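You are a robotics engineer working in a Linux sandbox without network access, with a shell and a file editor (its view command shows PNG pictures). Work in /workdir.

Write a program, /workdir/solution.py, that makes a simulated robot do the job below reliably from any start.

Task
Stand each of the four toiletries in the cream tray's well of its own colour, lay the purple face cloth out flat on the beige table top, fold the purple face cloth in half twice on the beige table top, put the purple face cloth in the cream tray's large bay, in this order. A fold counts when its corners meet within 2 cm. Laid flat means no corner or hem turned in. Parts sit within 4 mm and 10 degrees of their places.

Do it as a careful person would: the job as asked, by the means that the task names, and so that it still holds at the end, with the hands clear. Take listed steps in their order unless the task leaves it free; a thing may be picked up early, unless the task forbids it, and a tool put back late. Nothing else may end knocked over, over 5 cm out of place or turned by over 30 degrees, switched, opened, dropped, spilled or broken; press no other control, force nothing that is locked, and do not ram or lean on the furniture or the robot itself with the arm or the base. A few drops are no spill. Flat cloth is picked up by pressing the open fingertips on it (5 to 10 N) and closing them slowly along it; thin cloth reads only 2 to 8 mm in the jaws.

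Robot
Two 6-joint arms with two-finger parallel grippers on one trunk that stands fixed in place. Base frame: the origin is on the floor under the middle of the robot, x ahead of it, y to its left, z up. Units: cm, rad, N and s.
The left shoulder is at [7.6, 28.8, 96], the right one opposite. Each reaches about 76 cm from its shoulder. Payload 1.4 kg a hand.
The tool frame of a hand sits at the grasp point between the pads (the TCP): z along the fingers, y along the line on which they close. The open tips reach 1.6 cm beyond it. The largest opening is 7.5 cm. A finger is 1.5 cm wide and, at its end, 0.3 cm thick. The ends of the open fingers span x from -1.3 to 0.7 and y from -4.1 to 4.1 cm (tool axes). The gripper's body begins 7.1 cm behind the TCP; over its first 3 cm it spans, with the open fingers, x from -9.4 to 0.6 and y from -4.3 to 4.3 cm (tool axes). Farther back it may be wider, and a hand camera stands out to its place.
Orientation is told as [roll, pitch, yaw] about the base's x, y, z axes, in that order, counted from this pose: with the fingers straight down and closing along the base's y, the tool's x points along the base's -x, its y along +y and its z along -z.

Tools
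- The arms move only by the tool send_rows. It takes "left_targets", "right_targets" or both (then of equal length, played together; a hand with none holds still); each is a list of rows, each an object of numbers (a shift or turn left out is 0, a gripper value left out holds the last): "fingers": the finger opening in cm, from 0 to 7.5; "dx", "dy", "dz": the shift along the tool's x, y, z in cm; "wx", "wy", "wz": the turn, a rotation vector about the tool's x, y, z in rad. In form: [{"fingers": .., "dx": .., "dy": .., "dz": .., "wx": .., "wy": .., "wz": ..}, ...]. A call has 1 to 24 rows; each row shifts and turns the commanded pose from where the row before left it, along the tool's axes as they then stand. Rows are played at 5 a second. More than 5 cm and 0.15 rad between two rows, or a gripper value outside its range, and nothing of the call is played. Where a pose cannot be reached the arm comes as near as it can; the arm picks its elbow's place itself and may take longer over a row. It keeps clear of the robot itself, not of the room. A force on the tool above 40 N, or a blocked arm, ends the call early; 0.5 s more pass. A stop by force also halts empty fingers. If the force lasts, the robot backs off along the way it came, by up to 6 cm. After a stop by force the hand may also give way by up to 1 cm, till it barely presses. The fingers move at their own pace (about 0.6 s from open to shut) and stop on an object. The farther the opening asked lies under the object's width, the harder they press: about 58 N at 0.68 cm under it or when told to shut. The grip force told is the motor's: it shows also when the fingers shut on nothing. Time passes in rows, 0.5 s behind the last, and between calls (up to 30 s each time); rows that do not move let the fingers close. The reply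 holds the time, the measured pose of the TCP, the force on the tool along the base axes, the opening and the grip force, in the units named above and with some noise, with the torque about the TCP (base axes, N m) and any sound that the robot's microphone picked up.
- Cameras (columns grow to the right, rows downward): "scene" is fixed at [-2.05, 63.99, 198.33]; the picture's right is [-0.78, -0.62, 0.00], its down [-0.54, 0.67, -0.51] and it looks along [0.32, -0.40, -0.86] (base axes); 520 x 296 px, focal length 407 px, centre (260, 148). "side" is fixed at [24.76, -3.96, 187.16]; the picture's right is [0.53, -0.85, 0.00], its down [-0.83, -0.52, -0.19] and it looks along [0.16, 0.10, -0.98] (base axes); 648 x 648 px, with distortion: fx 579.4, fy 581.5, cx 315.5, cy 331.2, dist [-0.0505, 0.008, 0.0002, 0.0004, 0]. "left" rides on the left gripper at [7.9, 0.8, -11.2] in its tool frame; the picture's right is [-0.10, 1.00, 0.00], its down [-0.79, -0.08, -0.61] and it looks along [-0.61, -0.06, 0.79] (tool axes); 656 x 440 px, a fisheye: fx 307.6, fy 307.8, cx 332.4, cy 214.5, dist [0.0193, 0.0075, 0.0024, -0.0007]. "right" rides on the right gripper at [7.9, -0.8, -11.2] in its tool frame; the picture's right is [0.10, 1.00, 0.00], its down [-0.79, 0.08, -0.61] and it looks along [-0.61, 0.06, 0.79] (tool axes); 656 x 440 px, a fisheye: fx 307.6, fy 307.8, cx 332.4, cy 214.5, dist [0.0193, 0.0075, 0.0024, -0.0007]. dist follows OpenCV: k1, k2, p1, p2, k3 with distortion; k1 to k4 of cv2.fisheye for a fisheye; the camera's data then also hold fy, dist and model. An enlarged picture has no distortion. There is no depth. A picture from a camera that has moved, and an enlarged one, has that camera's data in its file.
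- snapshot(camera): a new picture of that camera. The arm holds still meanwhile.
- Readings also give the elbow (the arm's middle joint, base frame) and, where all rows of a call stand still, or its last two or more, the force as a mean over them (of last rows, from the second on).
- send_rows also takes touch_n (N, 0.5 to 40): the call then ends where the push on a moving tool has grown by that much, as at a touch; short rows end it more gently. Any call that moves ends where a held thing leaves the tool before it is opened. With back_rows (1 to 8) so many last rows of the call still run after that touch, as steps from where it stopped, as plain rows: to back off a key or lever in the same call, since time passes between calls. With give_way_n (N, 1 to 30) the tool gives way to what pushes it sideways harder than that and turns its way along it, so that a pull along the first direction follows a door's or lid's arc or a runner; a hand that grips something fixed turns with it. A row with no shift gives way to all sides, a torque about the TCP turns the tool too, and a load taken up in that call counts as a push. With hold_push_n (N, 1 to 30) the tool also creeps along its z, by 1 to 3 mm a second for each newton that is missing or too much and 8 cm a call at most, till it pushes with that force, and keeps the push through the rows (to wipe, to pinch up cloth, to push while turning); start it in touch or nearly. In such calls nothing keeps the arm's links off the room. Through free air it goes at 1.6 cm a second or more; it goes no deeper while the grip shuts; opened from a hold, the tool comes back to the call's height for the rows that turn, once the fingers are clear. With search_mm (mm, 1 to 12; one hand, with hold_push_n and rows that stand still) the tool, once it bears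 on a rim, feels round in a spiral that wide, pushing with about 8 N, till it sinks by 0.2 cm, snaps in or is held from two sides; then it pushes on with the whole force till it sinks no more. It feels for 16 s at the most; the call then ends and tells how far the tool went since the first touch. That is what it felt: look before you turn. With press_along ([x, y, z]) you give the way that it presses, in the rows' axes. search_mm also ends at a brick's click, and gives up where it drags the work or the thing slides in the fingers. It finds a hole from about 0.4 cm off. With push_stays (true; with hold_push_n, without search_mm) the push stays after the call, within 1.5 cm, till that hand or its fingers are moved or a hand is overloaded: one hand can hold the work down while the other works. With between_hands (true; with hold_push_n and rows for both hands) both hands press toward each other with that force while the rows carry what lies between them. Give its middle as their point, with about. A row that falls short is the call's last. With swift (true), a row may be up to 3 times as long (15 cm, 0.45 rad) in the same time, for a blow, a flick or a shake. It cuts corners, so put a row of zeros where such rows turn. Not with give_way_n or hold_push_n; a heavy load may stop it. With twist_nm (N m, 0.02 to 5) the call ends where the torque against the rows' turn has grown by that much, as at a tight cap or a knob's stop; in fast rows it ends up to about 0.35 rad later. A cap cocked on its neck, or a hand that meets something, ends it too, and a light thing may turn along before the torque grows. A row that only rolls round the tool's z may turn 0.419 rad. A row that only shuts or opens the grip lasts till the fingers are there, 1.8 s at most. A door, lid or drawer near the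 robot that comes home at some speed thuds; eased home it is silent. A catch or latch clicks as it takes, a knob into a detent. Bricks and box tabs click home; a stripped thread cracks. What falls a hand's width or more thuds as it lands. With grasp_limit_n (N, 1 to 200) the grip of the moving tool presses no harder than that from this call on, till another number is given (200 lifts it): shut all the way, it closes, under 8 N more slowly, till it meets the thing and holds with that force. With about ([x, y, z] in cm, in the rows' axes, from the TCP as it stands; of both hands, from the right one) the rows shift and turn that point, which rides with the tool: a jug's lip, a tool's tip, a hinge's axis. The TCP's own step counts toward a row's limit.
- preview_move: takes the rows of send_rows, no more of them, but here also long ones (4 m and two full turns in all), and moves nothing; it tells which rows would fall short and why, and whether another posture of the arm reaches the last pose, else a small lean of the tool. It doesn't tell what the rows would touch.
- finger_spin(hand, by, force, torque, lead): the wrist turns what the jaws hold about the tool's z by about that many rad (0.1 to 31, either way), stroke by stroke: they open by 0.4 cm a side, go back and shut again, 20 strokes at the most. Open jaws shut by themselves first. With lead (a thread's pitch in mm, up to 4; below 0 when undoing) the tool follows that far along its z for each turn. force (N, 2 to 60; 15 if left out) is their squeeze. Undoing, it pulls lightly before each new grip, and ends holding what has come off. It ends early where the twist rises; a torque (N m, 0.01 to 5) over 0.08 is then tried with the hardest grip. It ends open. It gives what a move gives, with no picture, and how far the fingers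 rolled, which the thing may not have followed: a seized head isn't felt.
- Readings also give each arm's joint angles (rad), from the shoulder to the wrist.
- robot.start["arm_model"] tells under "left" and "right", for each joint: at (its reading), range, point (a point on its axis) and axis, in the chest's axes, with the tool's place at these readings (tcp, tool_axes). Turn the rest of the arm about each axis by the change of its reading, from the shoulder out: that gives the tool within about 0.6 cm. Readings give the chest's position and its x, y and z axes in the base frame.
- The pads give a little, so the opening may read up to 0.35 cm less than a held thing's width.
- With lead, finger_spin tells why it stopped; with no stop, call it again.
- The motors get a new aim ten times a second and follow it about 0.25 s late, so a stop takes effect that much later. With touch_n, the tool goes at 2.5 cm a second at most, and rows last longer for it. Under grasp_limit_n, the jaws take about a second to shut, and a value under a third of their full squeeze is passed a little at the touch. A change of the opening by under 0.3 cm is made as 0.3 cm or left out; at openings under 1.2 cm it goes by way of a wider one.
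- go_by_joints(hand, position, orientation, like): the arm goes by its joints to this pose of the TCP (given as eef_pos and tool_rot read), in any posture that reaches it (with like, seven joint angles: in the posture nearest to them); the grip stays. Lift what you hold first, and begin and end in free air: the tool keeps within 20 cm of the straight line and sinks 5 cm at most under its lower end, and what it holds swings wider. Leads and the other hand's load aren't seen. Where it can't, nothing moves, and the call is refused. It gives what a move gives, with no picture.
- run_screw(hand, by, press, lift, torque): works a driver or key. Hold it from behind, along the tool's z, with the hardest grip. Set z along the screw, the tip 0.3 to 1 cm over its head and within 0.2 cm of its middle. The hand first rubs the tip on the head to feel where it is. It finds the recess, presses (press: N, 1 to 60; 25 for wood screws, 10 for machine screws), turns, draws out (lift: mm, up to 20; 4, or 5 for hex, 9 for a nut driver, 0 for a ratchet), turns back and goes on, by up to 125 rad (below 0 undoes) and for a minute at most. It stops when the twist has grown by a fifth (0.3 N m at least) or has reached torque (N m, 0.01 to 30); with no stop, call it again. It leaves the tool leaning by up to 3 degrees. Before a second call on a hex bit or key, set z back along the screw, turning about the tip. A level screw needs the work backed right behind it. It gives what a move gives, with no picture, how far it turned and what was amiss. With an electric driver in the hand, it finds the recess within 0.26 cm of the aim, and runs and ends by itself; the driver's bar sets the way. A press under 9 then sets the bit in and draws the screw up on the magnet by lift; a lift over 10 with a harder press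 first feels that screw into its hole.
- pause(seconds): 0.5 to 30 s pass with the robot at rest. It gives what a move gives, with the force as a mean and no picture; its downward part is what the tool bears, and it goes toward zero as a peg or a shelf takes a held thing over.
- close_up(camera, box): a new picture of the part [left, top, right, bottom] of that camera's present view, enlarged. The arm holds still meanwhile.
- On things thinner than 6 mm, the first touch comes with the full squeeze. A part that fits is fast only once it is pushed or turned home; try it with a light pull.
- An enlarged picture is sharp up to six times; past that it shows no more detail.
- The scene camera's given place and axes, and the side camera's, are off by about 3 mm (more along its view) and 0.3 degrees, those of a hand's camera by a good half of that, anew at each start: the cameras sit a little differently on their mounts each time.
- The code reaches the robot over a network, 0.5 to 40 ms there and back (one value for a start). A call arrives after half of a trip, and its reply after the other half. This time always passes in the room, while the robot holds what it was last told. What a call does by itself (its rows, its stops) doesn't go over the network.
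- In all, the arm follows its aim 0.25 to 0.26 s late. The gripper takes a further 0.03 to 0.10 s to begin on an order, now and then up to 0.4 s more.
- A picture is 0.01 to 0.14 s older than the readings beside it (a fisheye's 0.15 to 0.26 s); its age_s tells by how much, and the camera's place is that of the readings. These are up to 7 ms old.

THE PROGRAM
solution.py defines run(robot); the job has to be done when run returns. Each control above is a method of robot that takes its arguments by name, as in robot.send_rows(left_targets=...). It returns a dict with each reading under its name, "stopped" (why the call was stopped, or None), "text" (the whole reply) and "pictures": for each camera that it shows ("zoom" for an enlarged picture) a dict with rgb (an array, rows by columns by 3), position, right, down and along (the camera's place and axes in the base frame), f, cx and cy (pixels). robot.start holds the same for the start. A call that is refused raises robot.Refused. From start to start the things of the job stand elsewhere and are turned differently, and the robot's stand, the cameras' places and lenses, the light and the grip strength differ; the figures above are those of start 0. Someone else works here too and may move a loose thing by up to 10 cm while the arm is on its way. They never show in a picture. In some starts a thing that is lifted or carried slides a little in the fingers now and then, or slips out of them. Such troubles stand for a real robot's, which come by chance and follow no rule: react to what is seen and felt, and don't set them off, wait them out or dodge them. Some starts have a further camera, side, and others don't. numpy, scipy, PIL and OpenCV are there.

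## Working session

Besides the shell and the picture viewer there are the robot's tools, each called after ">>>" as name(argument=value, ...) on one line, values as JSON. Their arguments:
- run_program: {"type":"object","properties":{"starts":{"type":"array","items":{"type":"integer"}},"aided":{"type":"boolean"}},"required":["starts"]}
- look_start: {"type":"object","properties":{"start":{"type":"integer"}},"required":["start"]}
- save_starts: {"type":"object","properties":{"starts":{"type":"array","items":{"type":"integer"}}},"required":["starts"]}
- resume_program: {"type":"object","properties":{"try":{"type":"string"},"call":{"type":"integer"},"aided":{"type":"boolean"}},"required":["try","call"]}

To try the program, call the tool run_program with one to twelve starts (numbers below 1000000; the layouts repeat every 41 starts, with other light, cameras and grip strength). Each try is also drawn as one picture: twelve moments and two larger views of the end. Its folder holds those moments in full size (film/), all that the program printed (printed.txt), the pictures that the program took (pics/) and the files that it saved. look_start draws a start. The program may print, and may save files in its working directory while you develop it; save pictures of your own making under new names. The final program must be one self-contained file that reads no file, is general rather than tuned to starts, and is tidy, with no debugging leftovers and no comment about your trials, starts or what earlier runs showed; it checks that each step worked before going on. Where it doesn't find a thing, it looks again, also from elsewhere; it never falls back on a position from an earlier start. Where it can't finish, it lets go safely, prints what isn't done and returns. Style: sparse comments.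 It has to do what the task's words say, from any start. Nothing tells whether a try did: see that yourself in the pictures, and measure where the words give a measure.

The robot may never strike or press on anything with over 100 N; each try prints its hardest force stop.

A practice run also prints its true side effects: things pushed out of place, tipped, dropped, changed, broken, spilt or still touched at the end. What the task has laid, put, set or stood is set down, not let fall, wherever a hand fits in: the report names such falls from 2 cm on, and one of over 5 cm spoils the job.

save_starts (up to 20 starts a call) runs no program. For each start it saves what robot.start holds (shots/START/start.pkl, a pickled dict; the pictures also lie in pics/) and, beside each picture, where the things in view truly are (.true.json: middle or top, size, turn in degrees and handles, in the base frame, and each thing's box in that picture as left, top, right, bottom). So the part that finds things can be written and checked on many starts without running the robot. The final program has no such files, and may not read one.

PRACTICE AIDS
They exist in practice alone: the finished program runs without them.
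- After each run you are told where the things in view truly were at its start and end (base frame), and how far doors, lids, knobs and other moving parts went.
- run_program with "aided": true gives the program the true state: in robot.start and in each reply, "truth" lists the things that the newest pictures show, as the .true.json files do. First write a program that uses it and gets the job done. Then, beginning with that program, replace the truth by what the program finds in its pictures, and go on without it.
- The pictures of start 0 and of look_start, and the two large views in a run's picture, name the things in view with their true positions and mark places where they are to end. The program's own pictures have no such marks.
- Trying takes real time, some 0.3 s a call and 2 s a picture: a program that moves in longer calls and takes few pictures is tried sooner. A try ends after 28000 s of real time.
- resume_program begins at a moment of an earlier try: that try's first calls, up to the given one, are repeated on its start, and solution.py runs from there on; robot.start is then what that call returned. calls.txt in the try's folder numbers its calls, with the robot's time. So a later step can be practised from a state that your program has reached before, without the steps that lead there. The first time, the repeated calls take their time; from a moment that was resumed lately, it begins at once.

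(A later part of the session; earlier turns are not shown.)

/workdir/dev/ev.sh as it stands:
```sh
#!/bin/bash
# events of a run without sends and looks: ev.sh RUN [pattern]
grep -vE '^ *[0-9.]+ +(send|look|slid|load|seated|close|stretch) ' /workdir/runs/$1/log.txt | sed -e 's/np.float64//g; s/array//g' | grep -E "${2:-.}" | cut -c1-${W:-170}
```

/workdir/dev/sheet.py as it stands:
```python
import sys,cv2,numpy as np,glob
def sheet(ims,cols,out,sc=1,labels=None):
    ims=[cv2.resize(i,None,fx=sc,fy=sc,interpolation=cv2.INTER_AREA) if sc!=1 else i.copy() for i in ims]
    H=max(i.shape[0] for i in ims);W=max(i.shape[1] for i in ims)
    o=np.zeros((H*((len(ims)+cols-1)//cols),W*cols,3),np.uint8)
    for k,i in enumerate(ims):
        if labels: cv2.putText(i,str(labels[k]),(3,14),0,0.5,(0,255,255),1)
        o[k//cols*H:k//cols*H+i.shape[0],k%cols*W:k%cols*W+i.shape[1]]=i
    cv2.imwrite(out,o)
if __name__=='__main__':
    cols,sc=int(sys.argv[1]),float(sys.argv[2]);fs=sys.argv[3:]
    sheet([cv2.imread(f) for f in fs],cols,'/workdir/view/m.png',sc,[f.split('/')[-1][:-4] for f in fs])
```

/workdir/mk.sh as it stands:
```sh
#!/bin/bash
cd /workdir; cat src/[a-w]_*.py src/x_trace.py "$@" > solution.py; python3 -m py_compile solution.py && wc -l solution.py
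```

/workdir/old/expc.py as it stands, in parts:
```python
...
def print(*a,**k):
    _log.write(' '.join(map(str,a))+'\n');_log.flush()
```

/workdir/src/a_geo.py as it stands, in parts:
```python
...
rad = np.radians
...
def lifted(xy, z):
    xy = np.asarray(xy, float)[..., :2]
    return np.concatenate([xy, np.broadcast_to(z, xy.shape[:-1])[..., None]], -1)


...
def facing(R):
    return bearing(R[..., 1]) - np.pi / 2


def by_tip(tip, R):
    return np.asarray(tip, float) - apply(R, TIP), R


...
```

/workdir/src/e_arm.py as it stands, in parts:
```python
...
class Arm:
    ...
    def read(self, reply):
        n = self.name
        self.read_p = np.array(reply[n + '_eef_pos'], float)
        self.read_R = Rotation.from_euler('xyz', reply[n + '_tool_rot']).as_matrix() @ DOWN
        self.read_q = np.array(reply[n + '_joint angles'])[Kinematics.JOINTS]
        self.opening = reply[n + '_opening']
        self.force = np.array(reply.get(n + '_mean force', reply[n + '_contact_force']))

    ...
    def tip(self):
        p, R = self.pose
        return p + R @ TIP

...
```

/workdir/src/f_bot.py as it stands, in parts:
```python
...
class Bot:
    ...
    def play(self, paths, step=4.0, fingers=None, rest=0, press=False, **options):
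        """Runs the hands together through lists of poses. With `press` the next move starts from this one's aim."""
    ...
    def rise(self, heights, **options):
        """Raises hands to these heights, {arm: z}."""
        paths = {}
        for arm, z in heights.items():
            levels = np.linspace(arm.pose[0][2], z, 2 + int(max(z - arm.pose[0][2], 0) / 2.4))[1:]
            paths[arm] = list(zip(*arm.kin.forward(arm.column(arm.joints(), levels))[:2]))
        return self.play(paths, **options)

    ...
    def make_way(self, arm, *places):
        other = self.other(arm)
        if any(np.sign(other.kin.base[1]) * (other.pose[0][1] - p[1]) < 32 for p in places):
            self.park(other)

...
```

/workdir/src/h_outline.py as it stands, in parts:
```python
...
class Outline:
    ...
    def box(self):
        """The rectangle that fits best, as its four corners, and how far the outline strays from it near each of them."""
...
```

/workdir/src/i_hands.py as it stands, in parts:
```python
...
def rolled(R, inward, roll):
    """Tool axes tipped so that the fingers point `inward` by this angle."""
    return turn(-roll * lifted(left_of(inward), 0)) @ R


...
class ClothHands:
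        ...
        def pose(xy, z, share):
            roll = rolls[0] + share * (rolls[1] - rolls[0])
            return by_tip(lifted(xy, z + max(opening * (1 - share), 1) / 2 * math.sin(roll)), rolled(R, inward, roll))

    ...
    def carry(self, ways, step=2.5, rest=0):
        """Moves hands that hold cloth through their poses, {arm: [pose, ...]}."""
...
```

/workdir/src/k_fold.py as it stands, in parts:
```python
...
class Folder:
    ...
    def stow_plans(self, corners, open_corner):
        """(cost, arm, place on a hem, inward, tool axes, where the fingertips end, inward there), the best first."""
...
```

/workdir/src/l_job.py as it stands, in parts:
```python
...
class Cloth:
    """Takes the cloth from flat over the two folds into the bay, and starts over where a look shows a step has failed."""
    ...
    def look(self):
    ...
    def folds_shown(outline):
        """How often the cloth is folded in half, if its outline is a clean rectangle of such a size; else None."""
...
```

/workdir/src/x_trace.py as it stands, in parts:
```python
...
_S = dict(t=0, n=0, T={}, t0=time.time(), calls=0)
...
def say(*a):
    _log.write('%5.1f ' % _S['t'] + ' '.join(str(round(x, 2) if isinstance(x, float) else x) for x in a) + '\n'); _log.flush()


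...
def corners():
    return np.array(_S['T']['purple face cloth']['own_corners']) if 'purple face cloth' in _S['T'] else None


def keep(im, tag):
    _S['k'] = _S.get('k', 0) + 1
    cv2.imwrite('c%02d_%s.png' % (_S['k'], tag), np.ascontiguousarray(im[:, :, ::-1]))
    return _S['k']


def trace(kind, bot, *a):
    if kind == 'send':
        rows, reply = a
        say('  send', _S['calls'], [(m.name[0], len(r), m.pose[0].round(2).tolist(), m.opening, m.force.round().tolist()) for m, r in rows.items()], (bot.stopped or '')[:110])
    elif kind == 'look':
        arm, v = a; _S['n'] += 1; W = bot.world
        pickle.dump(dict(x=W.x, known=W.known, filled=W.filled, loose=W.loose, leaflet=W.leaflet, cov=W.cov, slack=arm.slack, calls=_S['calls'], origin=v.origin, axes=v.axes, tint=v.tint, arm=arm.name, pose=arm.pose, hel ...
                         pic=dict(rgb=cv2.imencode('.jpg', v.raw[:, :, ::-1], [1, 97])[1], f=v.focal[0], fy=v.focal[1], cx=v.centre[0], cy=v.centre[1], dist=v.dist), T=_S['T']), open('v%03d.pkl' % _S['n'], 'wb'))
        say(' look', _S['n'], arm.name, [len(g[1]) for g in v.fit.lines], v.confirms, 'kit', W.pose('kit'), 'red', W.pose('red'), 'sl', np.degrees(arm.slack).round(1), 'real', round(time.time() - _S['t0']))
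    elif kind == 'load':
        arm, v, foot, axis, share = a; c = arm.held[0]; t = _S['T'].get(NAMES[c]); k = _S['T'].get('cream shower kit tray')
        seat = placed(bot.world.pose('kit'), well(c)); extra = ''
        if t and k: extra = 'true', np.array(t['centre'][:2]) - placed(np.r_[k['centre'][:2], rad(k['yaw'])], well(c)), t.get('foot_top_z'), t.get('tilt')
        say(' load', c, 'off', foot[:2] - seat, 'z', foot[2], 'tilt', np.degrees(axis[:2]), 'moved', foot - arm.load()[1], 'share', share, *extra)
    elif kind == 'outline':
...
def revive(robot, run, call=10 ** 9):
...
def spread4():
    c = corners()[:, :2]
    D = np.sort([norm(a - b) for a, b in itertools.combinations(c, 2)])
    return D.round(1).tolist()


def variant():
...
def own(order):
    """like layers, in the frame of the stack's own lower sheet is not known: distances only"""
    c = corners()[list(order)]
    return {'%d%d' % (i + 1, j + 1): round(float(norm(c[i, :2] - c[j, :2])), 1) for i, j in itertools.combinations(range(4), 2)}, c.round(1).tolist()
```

View /workdir/runs/039_start6/film.png

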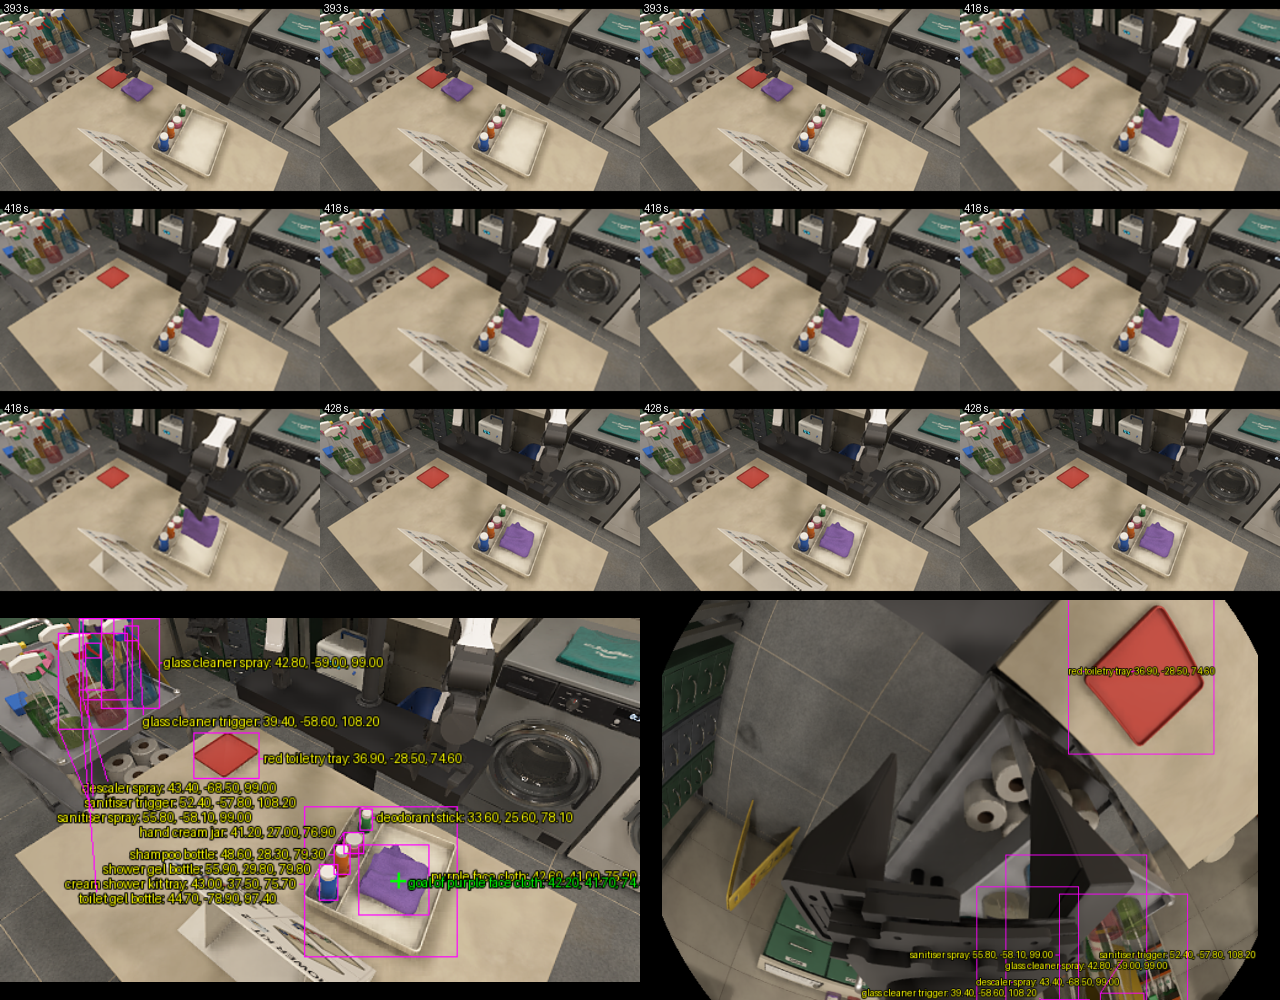

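```bash
cd /workdir && cat dev/vs.py dev/crop.py; grep send runs/039_start6/log.txt | cut -c1-150; python3 dev/sheet.py 2 1.6 runs/039_start6/c01_o.png runs/039_start6/c02_o.png
```

```text
# vs.py RUN SCALE COLS n n n : logged views as one sheet
exec(open('/workdir/dev/lib.py').read())
run,sc,cols=sys.argv[1],float(sys.argv[2]),int(sys.argv[3]);ims=[]
for n in sys.argv[4:]:
    d=pickle.load(open('/workdir/runs/%s/v%03d.pkl'%(run,int(n)),'rb'));im=cv2.imdecode(d['pic']['rgb'],1)[:,:,::-1].copy();cv2.putText(im,n,(5,40),0,1.3,(255,255,0),3);ims.append(im)
show(ims,cols,sc)
# crop.py RUN SIZE COLS n n n : logged views cropped about the purple cloth
exec(open('/workdir/dev/lib.py').read())
run,size,cols=sys.argv[1],int(sys.argv[2]),int(sys.argv[3]);ims=[]
for n in sys.argv[4:]:
    r=run
    if ':' in n:r,n=n.split(':');r=glob.glob('/workdir/runs/%s*'%r)[0].split('/')[-1]
    v,W,d=load_view('/workdir/runs/%s/v%03d.pkl'%(r,int(n)));m=blobs(v.colour('purple'),50);m=sum(m[:2])>0
    y,x=np.nonzero(m);h=int(max(np.ptp(x),np.ptp(y))/2+8);c=(x.min()+x.max())//2,(y.min()+y.max())//2
    im=cv2.getRectSubPix(v.raw,(2*h,2*h),(float(c[0]),float(c[1])));im=cv2.resize(im,(size,size),interpolation=cv2.INTER_CUBIC)[::-1,::-1]
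    im=np.clip(im*1.35,0,255).astype(np.uint8).copy()
    cv2.putText(im,r[:3]+':'+n,(5,25),0,.8,(255,255,0),2);ims.append(im)
show(ims,cols,1)
397.2   send 1 [('l', 13, [24.36, 7.95, 101.05], 7.46, [1.0, -1.0, 1.0]), ('r', 13, [24.42, -21.56, 101.17], 7.49, [1.0, 0.0, 1.0])] 
401.0   send 4 [('r', 11, [16.33, -46.06, 98.97], 7.49, [-2.0, 4.0, -1.0])] 
404.3   send 5 [('l', 13, [29.23, -8.75, 83.04], 7.46, [-1.0, 4.0, 0.0])] 
405.7   send 7 [('l', 3, [28.64, -8.95, 80.53], 6.97, [0.0, 1.0, 1.0])] 
407.5   send 8 [('l', 6, [28.46, -8.76, 76.6], 6.97, [0.0, -2.0, 8.0])] 
408.5   send 9 [('l', 2, [29.99, -8.75, 76.32], 3.48, [-3.0, 2.0, 8.0])] 
410.2   send 10 [('l', 3, [32.22, -9.09, 76.73], 0.86, [-2.0, 2.0, 9.0])] 
413.5   send 11 [('l', 13, [37.88, -8.27, 99.2], 0.86, [7.0, -10.0, 4.0])] 
418.1   send 12 [('l', 20, [47.5, 41.43, 100.29], 0.86, [-5.0, -1.0, -3.0])] 
421.9   send 14 [('l', 15, [40.53, 40.32, 78.19], 0.86, [2.0, 1.0, 1.0])] 
423.1   send 15 [('l', 3, [38.02, 39.93, 77.96], 6.53, [3.0, 1.0, -0.0])] 
424.3   send 16 [('l', 3, [37.78, 39.92, 84.86], 6.53, [1.0, 1.0, -2.0])] 
427.8   send 17 [('l', 14, [31.63, 39.08, 100.86], 7.49, [0.0, -0.0, -1.0])] 
```

View /workdir/view/m.png

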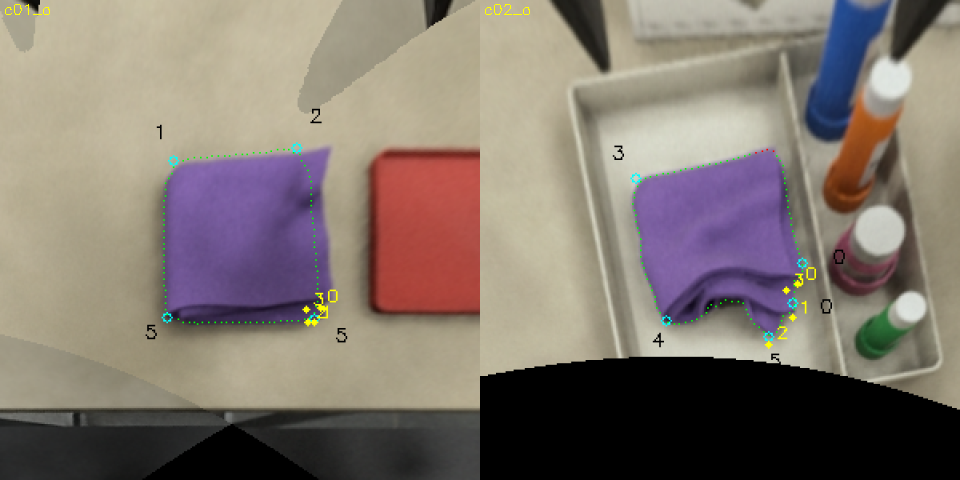

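```bash
cd /workdir && cat src/a_geo.py | sed -n 1,110p; cat dev/lib.py
```

```text
"""Packs the shower kit: four toiletries into their wells, then the face cloth flat, folded twice and into the bay."""
import collections
import itertools
import math

import cv2
import numpy as np
from scipy import ndimage
from scipy.spatial.transform import Rotation

TABLE_Z = 74.0
TABLE_SIZE = np.array([80.0, 122.0])
FLOOR_Z = 74.4
RIM_Z = 77.4
RING_Z = 76.15
KIT_HALF = np.array([14.5, 16.0])
BAY_X = -4.3
WELL_X = 10.0
RED_HALF = 8.0
LEAFLET_HALF = np.array([9.7, 21.0])
LEAFLET_HEIGHT = 26.5
LEAFLET_SLOPE = 0.48
CLOTH_SIDE = 29.5
PLATE = (17.0, 47.0, 85.0)  # the robot's stand reaches this far ahead, aside and up

# colour: radius, height, place of its well across the cream tray
TOILETRIES = {'pink': (2.5, 5.0, -3.85), 'green': (1.4, 7.4, -11.55),
              'orange': (1.75, 9.9, 3.85), 'blue': (2.1, 10.9, 11.55)}

DOWN = np.diag([-1.0, 1.0, -1.0])
UP = np.array([0.0, 0.0, 1.0])
TIP = np.array([-0.3, 0.0, 1.6])
CAMERA = np.array([7.9, 0.0, -11.2])
rad = np.radians


def norm(v):
    return np.linalg.norm(v, axis=-1)


def unit(v):
    v = np.asarray(v, float)
    return v / (norm(v)[..., None] + 1e-12)


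def wrap(angle, period=2 * np.pi):
    return (angle + period / 2) % period - period / 2


def bearing(v):
    return np.arctan2(v[..., 1], v[..., 0])


def toward(angle):
    return np.stack([np.cos(angle), np.sin(angle)], -1)


def left_of(v):
    return np.stack([-v[..., 1], v[..., 0]], -1)


def lifted(xy, z):
    xy = np.asarray(xy, float)[..., :2]
    return np.concatenate([xy, np.broadcast_to(z, xy.shape[:-1])[..., None]], -1)


def placed(pose, xy):
    """Points of a frame (x, y, yaw) in the base frame."""
    xy, u = np.asarray(xy, float), toward(pose[2])
    return pose[:2] + xy[..., :1] * u + xy[..., 1:2] * left_of(u)


def within(pose, xy):
    d, u = np.asarray(xy, float)[..., :2] - pose[:2], toward(pose[2])
    return np.stack([d @ u, d @ left_of(u)], -1)


def box_distance(xy, half):
    d = np.abs(xy) - half
    return norm(np.maximum(d, 0)) + np.minimum(d.max(-1), 0)


def turn(vec):
    vec = np.asarray(vec, float)
    return Rotation.from_rotvec(vec.reshape(-1, 3)).as_matrix().reshape(vec.shape + (3,))


def rotvec(R):
    return Rotation.from_matrix(R.reshape(-1, 3, 3)).as_rotvec().reshape(R.shape[:-1])


def flipped(R):
    return np.swapaxes(R, -1, -2)


def apply(R, v):
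    return (R @ np.asarray(v, float)[..., None])[..., 0]


def tool(yaw, lean=0.0, roll=0.0):
    """Fingers down, leaning by `lean` toward the heading `yaw` and by `roll` to its left."""
    yaw, lean, roll = (np.asarray(a, float)[..., None] for a in (yaw, lean, roll))
    return turn(yaw * UP) @ turn(lean * [0, -1, 0]) @ turn(roll * [1, 0, 0]) @ DOWN


def facing(R):
    return bearing(R[..., 1]) - np.pi / 2


def by_tip(tip, R):
import sys,glob,pickle,time
sys.path[:0]=['/workdir/dev']
from sheet import sheet
for _f in sorted(glob.glob('/workdir/src/[a-w]_*.py')): exec(compile(open(_f).read(),_f,'exec'))
np.set_printoptions(suppress=True,linewidth=220,precision=2)


def load_view(f):
    d=pickle.load(open(f,'rb'));p=dict(d['pic']);p['rgb']=cv2.imdecode(p['rgb'],1)[:,:,::-1].copy()
    p['position']=d['origin'];p['right'],p['down'],p['along']=d['axes'].T
    v=View(p,d['tint']);W=World([60,25]);W.x=d['x'];W.known=d['known'];W.filled=d['filled'];W.loose=d.get('loose') or {c:(f,UP) for c,f in d.get('standing',{}).items() if c not in d['filled']};W.leaflet=d.get('leaflet')
    return v,W,d
def show(imgs,cols=3,scale=1.0,name='m'):
    imgs=[cv2.resize(np.clip(i,0,255).astype(np.uint8),None,fx=scale,fy=scale,interpolation=cv2.INTER_AREA) for i in imgs]
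    h=max(i.shape[0] for i in imgs);w=max(i.shape[1] for i in imgs);rows=-(-len(imgs)//cols);o=np.zeros((rows*h,cols*w,3),np.uint8)
    for k,i in enumerate(imgs):o[k//cols*h:k//cols*h+i.shape[0],k%cols*w:k%cols*w+i.shape[1]]=i if i.ndim==3 else i[...,None]
    cv2.imwrite('/workdir/view/%s.png'%name,o[:,:,::-1])
def draw(o,C=None,size=300,half=24,marks=()):
    g=np.stack(np.meshgrid(np.linspace(half,-half,size),np.linspace(half,-half,size)),-1)[...,::-1]+o.centre
    im=np.zeros((size,size,3))
    for v in o.views[::-1]:
        s=v.at(v.raw,lifted(g,74.3));ok=np.isfinite(s[...,0])&((v.at(v.hidden,lifted(g,74.3))<.5)|(im.sum(2)==0));im[ok]=s[ok]
    im=im.astype(np.uint8).copy();px=lambda p:tuple(((half-(np.array(p)[:2]-o.centre))[::-1]*size/2/half).astype(int).tolist())
    for p,s in zip(o.ring[::3],o.seen[::3]):im[min(max(px(p)[1],0),size-1),min(max(px(p)[0],0),size-1)]=(0,255,0) if s else (255,0,0)
    for c in o.corners:cv2.circle(im,px(c.at),3,(0,255,255),1);cv2.putText(im,'%.0f'%(10*c.squareness),px(c.at-3*c.inward),0,.4,(0,0,0),1)
    if C is not None:
        for i,p in enumerate(C):cv2.circle(im,px(p),2,(255,255,0),-1);cv2.putText(im,str(i),px(np.array(p[:2])+[.5,-.7]),0,.35,(255,255,0),1)
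    for p in marks:cv2.drawMarker(im,px(p),(255,0,0),1,8,1)
    return im


def raw_view(f):
    """view with its read pose, arm with its readings, and the saved record"""
    import re,os
    v,W,d=load_view(f);run=os.path.dirname(f);n=int(f[-7:-4])
    line=[l for l in open(run+'/log.txt') if ' look %d '%n in l][0];sl=np.radians(np.array(re.search(r'sl \[(.*?)\]',line).group(1).split(),float))
    start=pickle.load(open('/workdir/shots/%d/start.pkl'%(int(run.split('start')[1])%41),'rb'));arm=Arm(d['arm'],start,W);k=W.SLOT[d['arm']];x=W.x
    arm.slack=sl;p,R=d['pose'];arm.read_p,arm.read_R=p,R
    for _ in range(3):
        arm.read_q=arm.kin.inverse(arm.read_p,arm.read_R)[0];s,r=arm.error(arm.read_q,x[k:k+6],sl);arm.read_p,arm.read_R=p-s,r.T@R
    v.read_origin=arm.read_p+arm.read_R@(R.T@(v.origin-p)-x[k+9:k+12]);v.read_axes=arm.read_R@turn(x[k+6:k+9]).T@R.T@v.axes
    arm.held=d['held'];return v,arm,W,d
```

```bash
cd /workdir && python3 - <<'E'
import re
s=open('src/x_trace.py').read()
s=s.replace("""(bot.stopped or '')[:110])
""","""(bot.stopped or '')[:110])
        if _S.get('cine'):
            cine(bot, _S['cine'])
""")
s+='''

def cine(bot, arm, box=(150, 60, 510, 420)):
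    time.sleep(0.25)
    im = bot.robot.close_up(camera=arm.name, box=list(box))['pictures']['zoom']['rgb']
    k = keep(np.clip(cv2.resize(im, (420, 420), interpolation=cv2.INTER_AREA) * 1.3, 0, 255).astype(np.uint8), 'c')
    say('CINE', k, arm.tip.round(1).tolist(), arm.opening, corners()[list(_S['order'])].round(1).tolist(), spread4()[-1])
'''
open('src/x_trace.py','w').write(s)
E
cat > src/y_lab.py <<'E'


def run(robot):
    k = variant()
    bot = revive(robot, '036_start6', 31); L, Rr = bot.arms
    cloth = Cloth(bot, np.array([35.5, -7.0])); hands, folder = cloth.hands, cloth.folder
    order = _S['order'] = (2, 1, 0, 3)
    try:
        o = cloth.look(); box = o.box()[0]; cloth.folds_shown(o)
        plans = folder.stow_plans(box, np.array([28, -15.0])) + folder.stow_plans(box, np.array([43, 0.0]))
        want, scoop = {2: ([0, -1], (3.5, 6.0, rad([25, 35]), 0.5)), 3: ([1, 0], (3.8, 6.0, rad([20, 30]), 0.5))}[k]
        _, arm, edge, inward, R, end, body = [p for p in plans if p[3] @ want > 0.8][0]
        hands.SCOOPS[4] = scoop
        bot.make_way(arm, edge, end)
        _S['cine'] = arm
        hands.scoop(arm, edge, inward, R, 4)
        start, yaw = arm.tip[:2], facing(R)
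        Rh = rolled(R, inward, scoop[2][1])
        def at(s, z): return by_tip(lifted(start + s * inward, z), Rh)
        hands.carry({arm: [at(0.5, 78), at(2, 83)]}, rest=1)
        hands.carry({arm: [at(4, 90), at(5, 94)]}, rest=3)
        hands.carry({arm: [at(7, 89), at(6, 84), at(3, 79.5), at(1, 77), at(0, 75.8)]}, 2.0, rest=1)
        bot.play({arm: [at(-1, 75.8)]}, fingers=3.0, rest=2)
        bot.play({arm: [at(-3.5, 76.0)]}, step=1.5, rest=1)
        bot.play({arm: [at(-6, 76.2)]}, step=1.5, rest=1)
        bot.rise({arm: arm.pose[0][2] + 7}, step=2.5, rest=1)
        _S['cine'] = None
        o = cloth.look(); cloth.folds_shown(o)
        say('END', want, *own(order))
    except Exception:
        print(traceback.format_exc()[-300:])
E
./mk.sh src/y_lab.py; ls -d view/lock*
```

```text
2423 solution.py
view/lock0
view/lock1
```

>>> resume_program(try="036_start6", call=242, aided=true)

```text
start 6: the program ran to its end; ended at 429 s after 32 calls; force stops 0; side effects: none; picture: runs/040_start6/film.png
truly, at the start (base frame, cm): cream shower kit tray middle [43.0, 37.5, 75.7], turned -79.0 degrees; shower gel bottle middle [40.8, -32.5, 79.8], turned -90.0 degrees; shampoo bottle middle [40.9, -24.5, 79.3], turned -90.0 degrees; hand cream jar middle [32.9, -24.4, 76.9], turned -90.0 degrees; deodorant stick middle [32.8, -32.4, 78.1], turned -90.0 degrees; purple face cloth middle [61.6, -26.5, 75.9], its own corners [[61.2, -25.7, 74.2], [68.8, -16.4, 74.3], [60.4, -35.8, 74.3], [46.8, -27.6, 74.4]], 36% lying open; beige table top top [59.5, 18.0, 74.0], turned -90.0 degrees; cream tray's large bay top [42.2, 41.7, 74.4], turned -79.0 degrees; glass cleaner trigger middle [39.4, -58.6, 108.2], turned to -0.0 degrees (shut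 0.0, open 20.0); glass cleaner spray middle [42.8, -59.0, 99.0], turned -6.0 degrees; descaler trigger middle [40.1, -69.2, 108.2], turned to -0.0 degrees (shut 0.0, open 20.0); descaler spray middle [43.4, -68.5, 99.0], turned 13.0 degrees; sanitiser trigger middle [52.4, -57.8, 108.2], turned to -0.0 degrees (shut 0.0, open 20.0); sanitiser spray middle [55.8, -58.1, 99.0], turned -5.0 degrees; red toiletry tray middle [36.9, -28.5, 74.6], turned -90.0 degrees; degreaser trigger middle [53.0, -67.6, 108.2], turned to -0.0 degrees (shut 0.0, open 20.0)
truly, at the end (base frame, cm): cream shower kit tray middle [43.0, 37.5, 75.7], turned -79.0 degrees; shower gel bottle middle [55.9, 29.8, 79.8], turned 4.0 degrees; shampoo bottle middle [48.6, 28.3, 79.3], turned -9.0 degrees; hand cream jar middle [41.2, 27.0, 76.9], turned -91.0 degrees; deodorant stick middle [33.6, 25.6, 78.1], turned -1.0 degrees; purple face cloth middle [38.3, -8.1, 76.4], its own corners [[32.5, -12.0, 74.3], [32.6, -8.6, 74.9], [32.6, -6.6, 74.3], [31.4, -11.8, 75.1]], 19% lying open; beige table top top [59.5, 18.0, 74.0], turned -90.0 degrees; cream tray's large bay top [42.2, 41.7, 74.4], turned -79.0 degrees; red toiletry tray middle [36.9, -28.5, 74.6], turned -90.0 degrees; glass cleaner trigger middle [39.4, -58.6, 108.2], turned to -0.0 degrees (shut 0.0, open 20.0); glass cleaner spray middle [42.8, -59.0, 99.0], turned -6.0 degrees
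truly, parts that move: glass cleaner trigger turns from 0 (shut) to 20 (open) degrees: -0 at the start, -0 to -0 on the way, -0 at the end; descaler trigger turns from 0 (shut) to 20 (open) degrees: -0 at the start, -0 to -0 on the way, -0 at the end; sanitiser trigger turns from 0 (shut) to 20 (open) degrees: -0 at the start, -0 to -0 on the way, -0 at the end; degreaser trigger turns from 0 (shut) to 20 (open) degrees: -0 at the start, -0 to -0 on the way, -0 at the end
```

```bash
cd /workdir && W=200 dev/ev.sh 040_start6; python3 dev/sheet.py 4 0.9 runs/040_start6/c*_c.png runs/040_start6/c*_o.png
```

```text
397.3 OUTLINE 1 seen 1.0 area 0.29 open 0.27 [[29.7, -15.6, 75.5], [28.2, -15.0, 75.7], [28.2, -14.4, 74.5], [29.5, -14.2, 76.6]] call 3
397.3 shape 3 [14.48 15.48 16.2  17.3 ] [1.11 0.77 0.94 1.05] 0.29
403.7 CINE 2 [37.8, -0.5, 81.5] 7.46 [[28.2, -14.4, 74.5], [28.2, -15.0, 75.7], [29.7, -15.6, 75.5], [29.5, -14.2, 76.6]] 1.9
405.3 CINE 3 [38.0, -0.6, 79.5] 5.98 [[28.2, -14.4, 74.5], [28.2, -15.0, 75.7], [29.7, -15.6, 75.5], [29.5, -14.2, 76.6]] 1.9
407.4 CINE 4 [37.6, -0.4, 75.3] 5.95 [[28.2, -14.4, 74.5], [28.2, -15.0, 75.7], [29.7, -15.6, 75.5], [29.5, -14.2, 76.6]] 1.9
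408.7 CINE 5 [37.7, -0.5, 74.7] 2.96 [[28.3, -14.2, 74.5], [28.3, -14.8, 75.7], [29.7, -15.4, 75.5], [29.5, -13.8, 76.5]] 1.8
410.2 CINE 6 [37.8, -4.0, 74.8] 0.57 [[27.5, -15.2, 74.5], [27.4, -15.8, 75.7], [28.8, -16.6, 75.5], [28.8, -14.9, 76.5]] 1.9
410.2  SCOOP left 0.57 shift -0.01 facing 0 lean 0 [-0.  1.  8.] [[28.8, -16.6, 75.5], [27.4, -15.8, 75.7], [27.5, -15.2, 74.5], [28.8, -14.9, 76.5]]
412.5 CINE 7 [37.6, -5.8, 82.1] 0.55 [[28.3, -14.6, 74.5], [28.2, -15.3, 75.7], [29.6, -16.1, 75.5], [29.5, -14.5, 76.4]] 2.0
415.0 CINE 8 [37.7, -8.8, 93.1] 0.55 [[32.1, -5.2, 77.0], [31.9, -8.3, 77.2], [33.1, -9.6, 77.3], [31.5, -9.8, 80.5]] 4.6
418.5 CINE 9 [38.1, -5.1, 77.1] 0.55 [[32.8, -6.3, 74.2], [32.8, -8.3, 75.0], [32.8, -11.6, 74.4], [31.6, -11.5, 75.4]] 5.3
419.9 CINE 10 [37.8, -3.7, 76.3] 3.04 [[32.7, -6.6, 74.3], [32.6, -8.6, 75.0], [32.5, -11.9, 74.3], [31.4, -11.8, 75.2]] 5.4
421.6 CINE 11 [37.4, 0.1, 75.2] 3.04 [[32.6, -6.6, 74.3], [32.6, -8.6, 74.9], [32.5, -12.0, 74.3], [31.4, -11.8, 75.1]] 5.4
423.1 CINE 12 [37.8, 2.1, 76.1] 3.04 [[32.6, -6.6, 74.3], [32.6, -8.6, 74.9], [32.5, -12.0, 74.3], [31.4, -11.8, 75.1]] 5.4
424.9 CINE 13 [37.9, 2.2, 83.0] 3.04 [[32.6, -6.6, 74.3], [32.6, -8.6, 74.9], [32.5, -12.0, 74.3], [31.4, -11.8, 75.1]] 5.4
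428.4 OUTLINE 14 seen 1.0 area 0.21 open 0.19 [[32.5, -12.0, 74.3], [32.6, -8.6, 74.9], [32.6, -6.6, 74.3], [31.4, -11.8, 75.1]] call 32
428.4 shape 32 [10.26 13.76 16.72 17.41] [3.32 0.82 2.23 1.13] 0.21
428.4 END [0, -1] {'12': 2.0, '13': 5.4, '14': 5.3, '23': 3.4, '24': 3.4, '34': 1.1} [[32.6, -6.6, 74.3], [32.6, -8.6, 74.9], [32.5, -12.0, 74.3], [31.4, -11.8, 75.1]]
```

View /workdir/view/m.png

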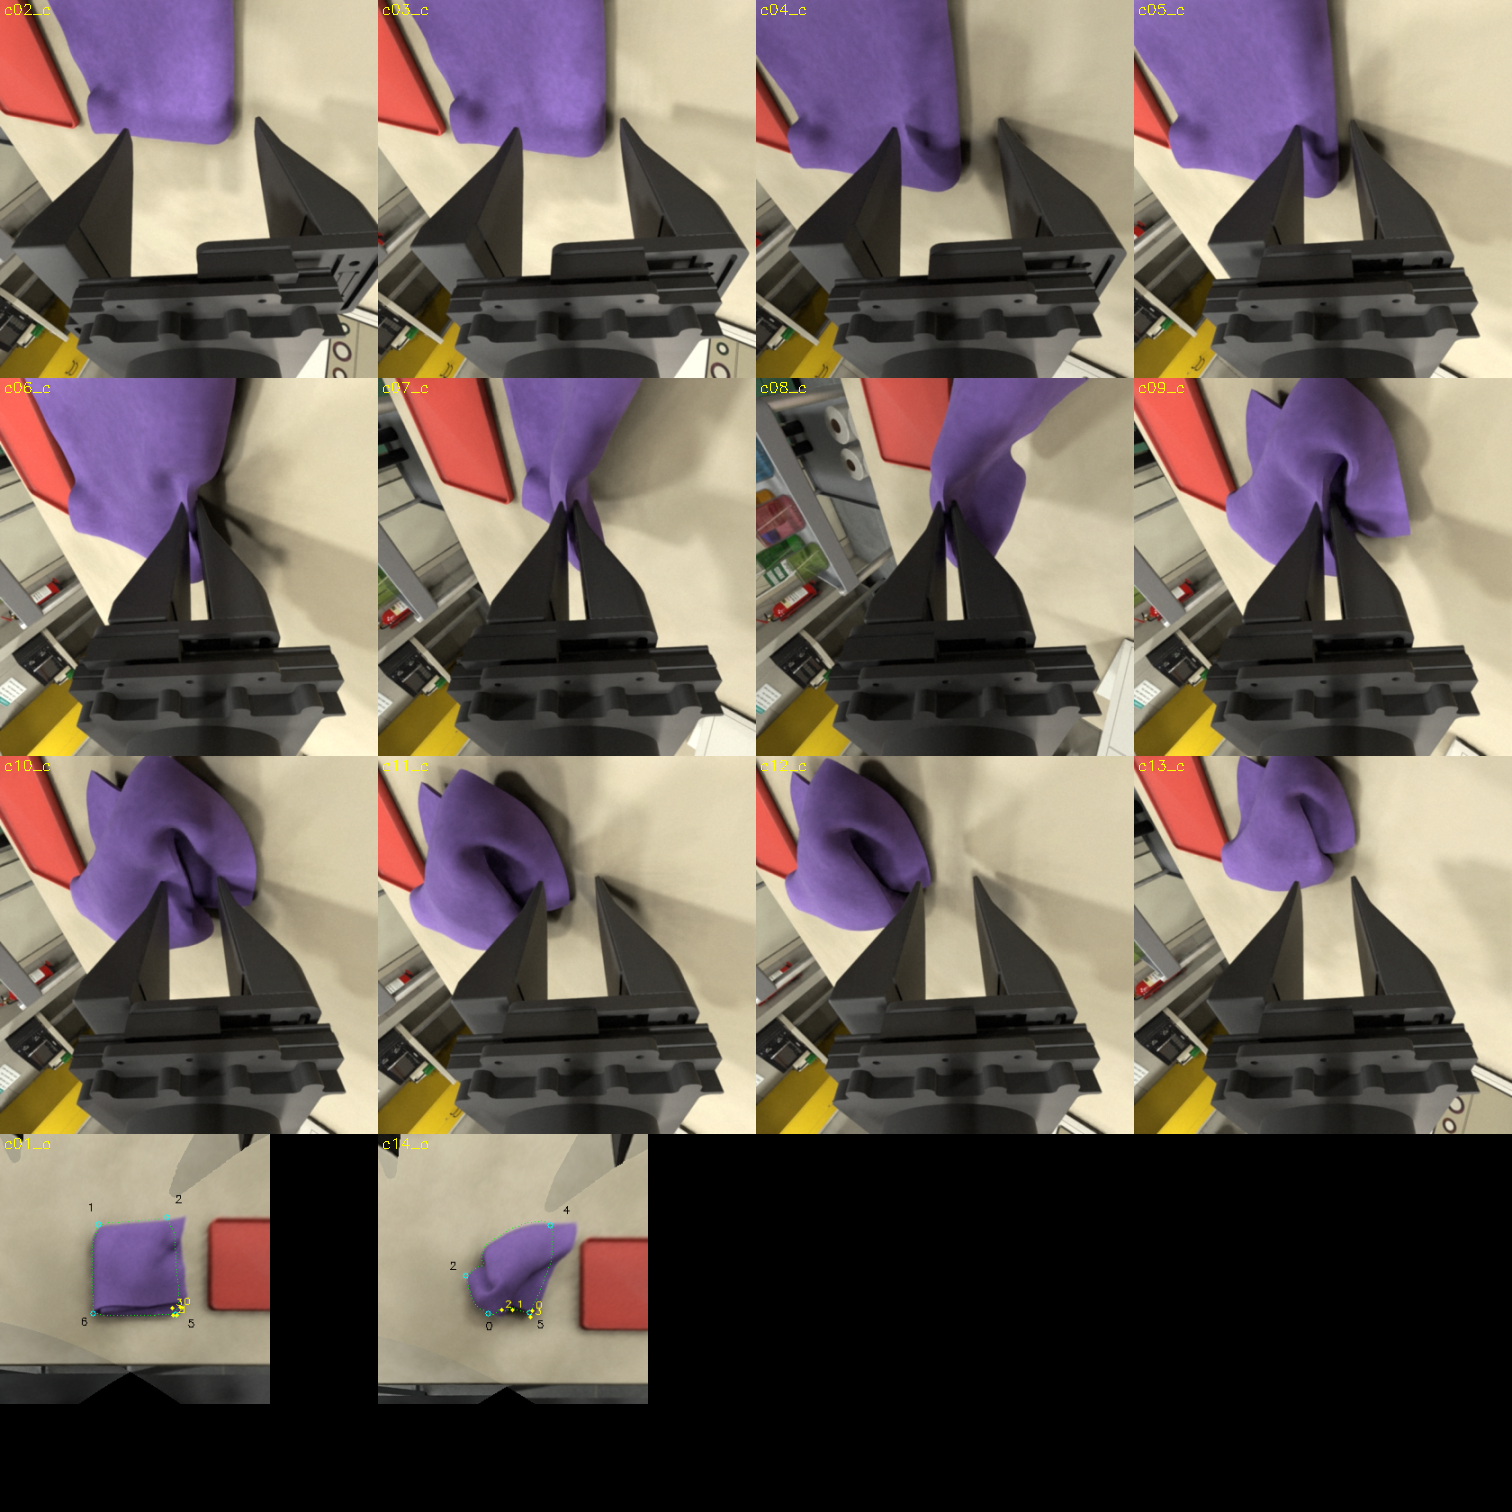

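>>> resume_program(try="036_start6", call=242, aided=true)

```text
start 6: the program ran to its end; ended at 430 s after 32 calls; force stops 0; side effects: none; picture: runs/041_start6/film.png
truly, at the start (base frame, cm): cream shower kit tray middle [43.0, 37.5, 75.7], turned -79.0 degrees; shower gel bottle middle [40.8, -32.5, 79.8], turned -90.0 degrees; shampoo bottle middle [40.9, -24.5, 79.3], turned -90.0 degrees; hand cream jar middle [32.9, -24.4, 76.9], turned -90.0 degrees; deodorant stick middle [32.8, -32.4, 78.1], turned -90.0 degrees; purple face cloth middle [61.6, -26.5, 75.9], its own corners [[61.2, -25.7, 74.2], [68.8, -16.4, 74.3], [60.4, -35.8, 74.3], [46.8, -27.6, 74.4]], 36% lying open; beige table top top [59.5, 18.0, 74.0], turned -90.0 degrees; cream tray's large bay top [42.2, 41.7, 74.4], turned -79.0 degrees; glass cleaner trigger middle [39.4, -58.6, 108.2], turned to -0.0 degrees (shut 0.0, open 20.0); glass cleaner spray middle [42.8, -59.0, 99.0], turned -6.0 degrees; descaler trigger middle [40.1, -69.2, 108.2], turned to -0.0 degrees (shut 0.0, open 20.0); descaler spray middle [43.4, -68.5, 99.0], turned 13.0 degrees; sanitiser trigger middle [52.4, -57.8, 108.2], turned to -0.0 degrees (shut 0.0, open 20.0); sanitiser spray middle [55.8, -58.1, 99.0], turned -5.0 degrees; red toiletry tray middle [36.9, -28.5, 74.6], turned -90.0 degrees; degreaser trigger middle [53.0, -67.6, 108.2], turned to -0.0 degrees (shut 0.0, open 20.0)
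truly, at the end (base frame, cm): cream shower kit tray middle [43.0, 37.5, 75.7], turned -79.0 degrees; shower gel bottle middle [55.9, 29.8, 79.8], turned 4.0 degrees; shampoo bottle middle [48.6, 28.3, 79.3], turned -9.0 degrees; hand cream jar middle [41.2, 27.0, 76.9], turned -91.0 degrees; deodorant stick middle [33.6, 25.6, 78.1], turned -1.0 degrees; purple face cloth middle [32.9, -8.7, 75.4], its own corners [[27.7, -16.4, 75.3], [25.5, -15.6, 75.4], [25.6, -15.0, 74.4], [26.8, -14.7, 76.1]], 26% lying open; beige table top top [59.5, 18.0, 74.0], turned -90.0 degrees; cream tray's large bay top [42.2, 41.7, 74.4], turned -79.0 degrees; red toiletry tray middle [36.9, -28.5, 74.6], turned -90.0 degrees; glass cleaner trigger middle [39.4, -58.6, 108.2], turned to -0.0 degrees (shut 0.0, open 20.0); glass cleaner spray middle [42.8, -59.0, 99.0], turned -6.0 degrees
truly, parts that move: glass cleaner trigger turns from 0 (shut) to 20 (open) degrees: -0 at the start, -0 to -0 on the way, -0 at the end; descaler trigger turns from 0 (shut) to 20 (open) degrees: -0 at the start, -0 to -0 on the way, -0 at the end; sanitiser trigger turns from 0 (shut) to 20 (open) degrees: -0 at the start, -0 to -0 on the way, -0 at the end; degreaser trigger turns from 0 (shut) to 20 (open) degrees: -0 at the start, -0 to -0 on the way, -0 at the end
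```

```bash
cd /workdir && W=200 dev/ev.sh 041_start6; cat runs/041_start6/printed.txt; python3 dev/sheet.py 4 0.75 runs/041_start6/c*_c.png
```

```text
397.3 OUTLINE 1 seen 1.0 area 0.29 open 0.27 [[29.7, -15.6, 75.5], [28.2, -15.0, 75.7], [28.2, -14.4, 74.5], [29.5, -14.2, 76.6]] call 3
397.3 shape 3 [14.48 15.45 16.2  17.3 ] [1.11 0.77 0.93 1.05] 0.29
404.4 CINE 2 [29.4, -8.9, 81.5] 7.46 [[28.2, -14.4, 74.5], [28.2, -15.0, 75.7], [29.7, -15.6, 75.5], [29.5, -14.2, 76.6]] 1.9
406.0 CINE 3 [29.0, -9.2, 79.2] 5.98 [[28.2, -14.4, 74.5], [28.2, -15.0, 75.7], [29.7, -15.6, 75.5], [29.5, -14.2, 76.6]] 1.9
408.1 CINE 4 [28.7, -8.9, 75.4] 5.95 [[28.2, -14.4, 74.5], [28.2, -15.0, 75.7], [29.7, -15.6, 75.5], [29.5, -14.2, 76.6]] 1.9
409.4 CINE 5 [28.9, -8.9, 74.9] 2.81 [[27.4, -14.5, 74.5], [27.3, -15.1, 75.7], [28.8, -15.7, 75.5], [28.4, -14.2, 76.5]] 1.8
410.8 CINE 6 [31.9, -9.4, 75.2] 0.86 [[29.5, -13.7, 74.3], [29.2, -14.7, 75.0], [30.8, -15.6, 75.2], [30.5, -14.2, 76.9]] 2.3
410.8  SCOOP left 0.86 shift -0.2 facing -89 lean 0 [-2.  0.  8.] [[30.8, -15.6, 75.2], [29.2, -14.7, 75.0], [29.5, -13.7, 74.3], [30.5, -14.2, 76.9]]
413.1 CINE 7 [33.5, -9.1, 82.1] 0.83 [[30.1, -12.6, 80.2], [29.6, -13.4, 80.8], [31.8, -15.7, 82.0], [32.4, -14.2, 83.7]] 3.5
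415.6 CINE 8 [36.5, -9.2, 93.8] 0.83 [[31.9, -11.7, 92.8], [31.7, -12.1, 93.5], [35.4, -16.3, 94.7], [35.3, -14.6, 95.6]] 5.8
419.1 CINE 9 [31.8, -9.6, 76.2] 0.83 [[28.9, -13.7, 74.3], [28.7, -14.1, 75.0], [30.6, -16.2, 76.1], [30.6, -14.4, 77.5]] 3.0
420.6 CINE 10 [30.8, -9.4, 75.7] 3.04 [[28.5, -14.7, 74.3], [28.2, -15.2, 75.2], [30.5, -16.3, 75.2], [29.8, -14.7, 76.4]] 2.6
422.0 CINE 11 [28.5, -9.5, 75.8] 3.04 [[26.4, -14.8, 74.4], [26.2, -15.3, 75.3], [28.4, -16.3, 75.2], [27.8, -14.7, 76.4]] 2.5
423.5 CINE 12 [25.7, -9.5, 76.1] 3.04 [[25.5, -15.0, 74.4], [25.4, -15.6, 75.4], [27.7, -16.4, 75.3], [26.8, -14.8, 76.1]] 2.6
425.2 CINE 13 [25.8, -9.5, 83.0] 3.04 [[25.6, -15.0, 74.4], [25.5, -15.6, 75.4], [27.7, -16.4, 75.3], [26.8, -14.7, 76.1]] 2.5
429.6 OUTLINE 14 seen 1.0 area 0.27 open 0.26 [[27.7, -16.4, 75.3], [25.5, -15.6, 75.4], [25.6, -15.0, 74.4], [26.8, -14.7, 76.1]] call 32
429.6 shape 32 [14.81 15.16 15.62 16.03] [0.29 0.57 2.38 0.98] 0.27
429.6 END [1, 0] {'12': 0.6, '13': 2.5, '14': 1.2, '23': 2.3, '24': 1.6, '34': 1.9} [[25.6, -15.0, 74.4], [25.5, -15.6, 75.4], [27.7, -16.4, 75.3], [26.8, -14.7, 76.1]]
```

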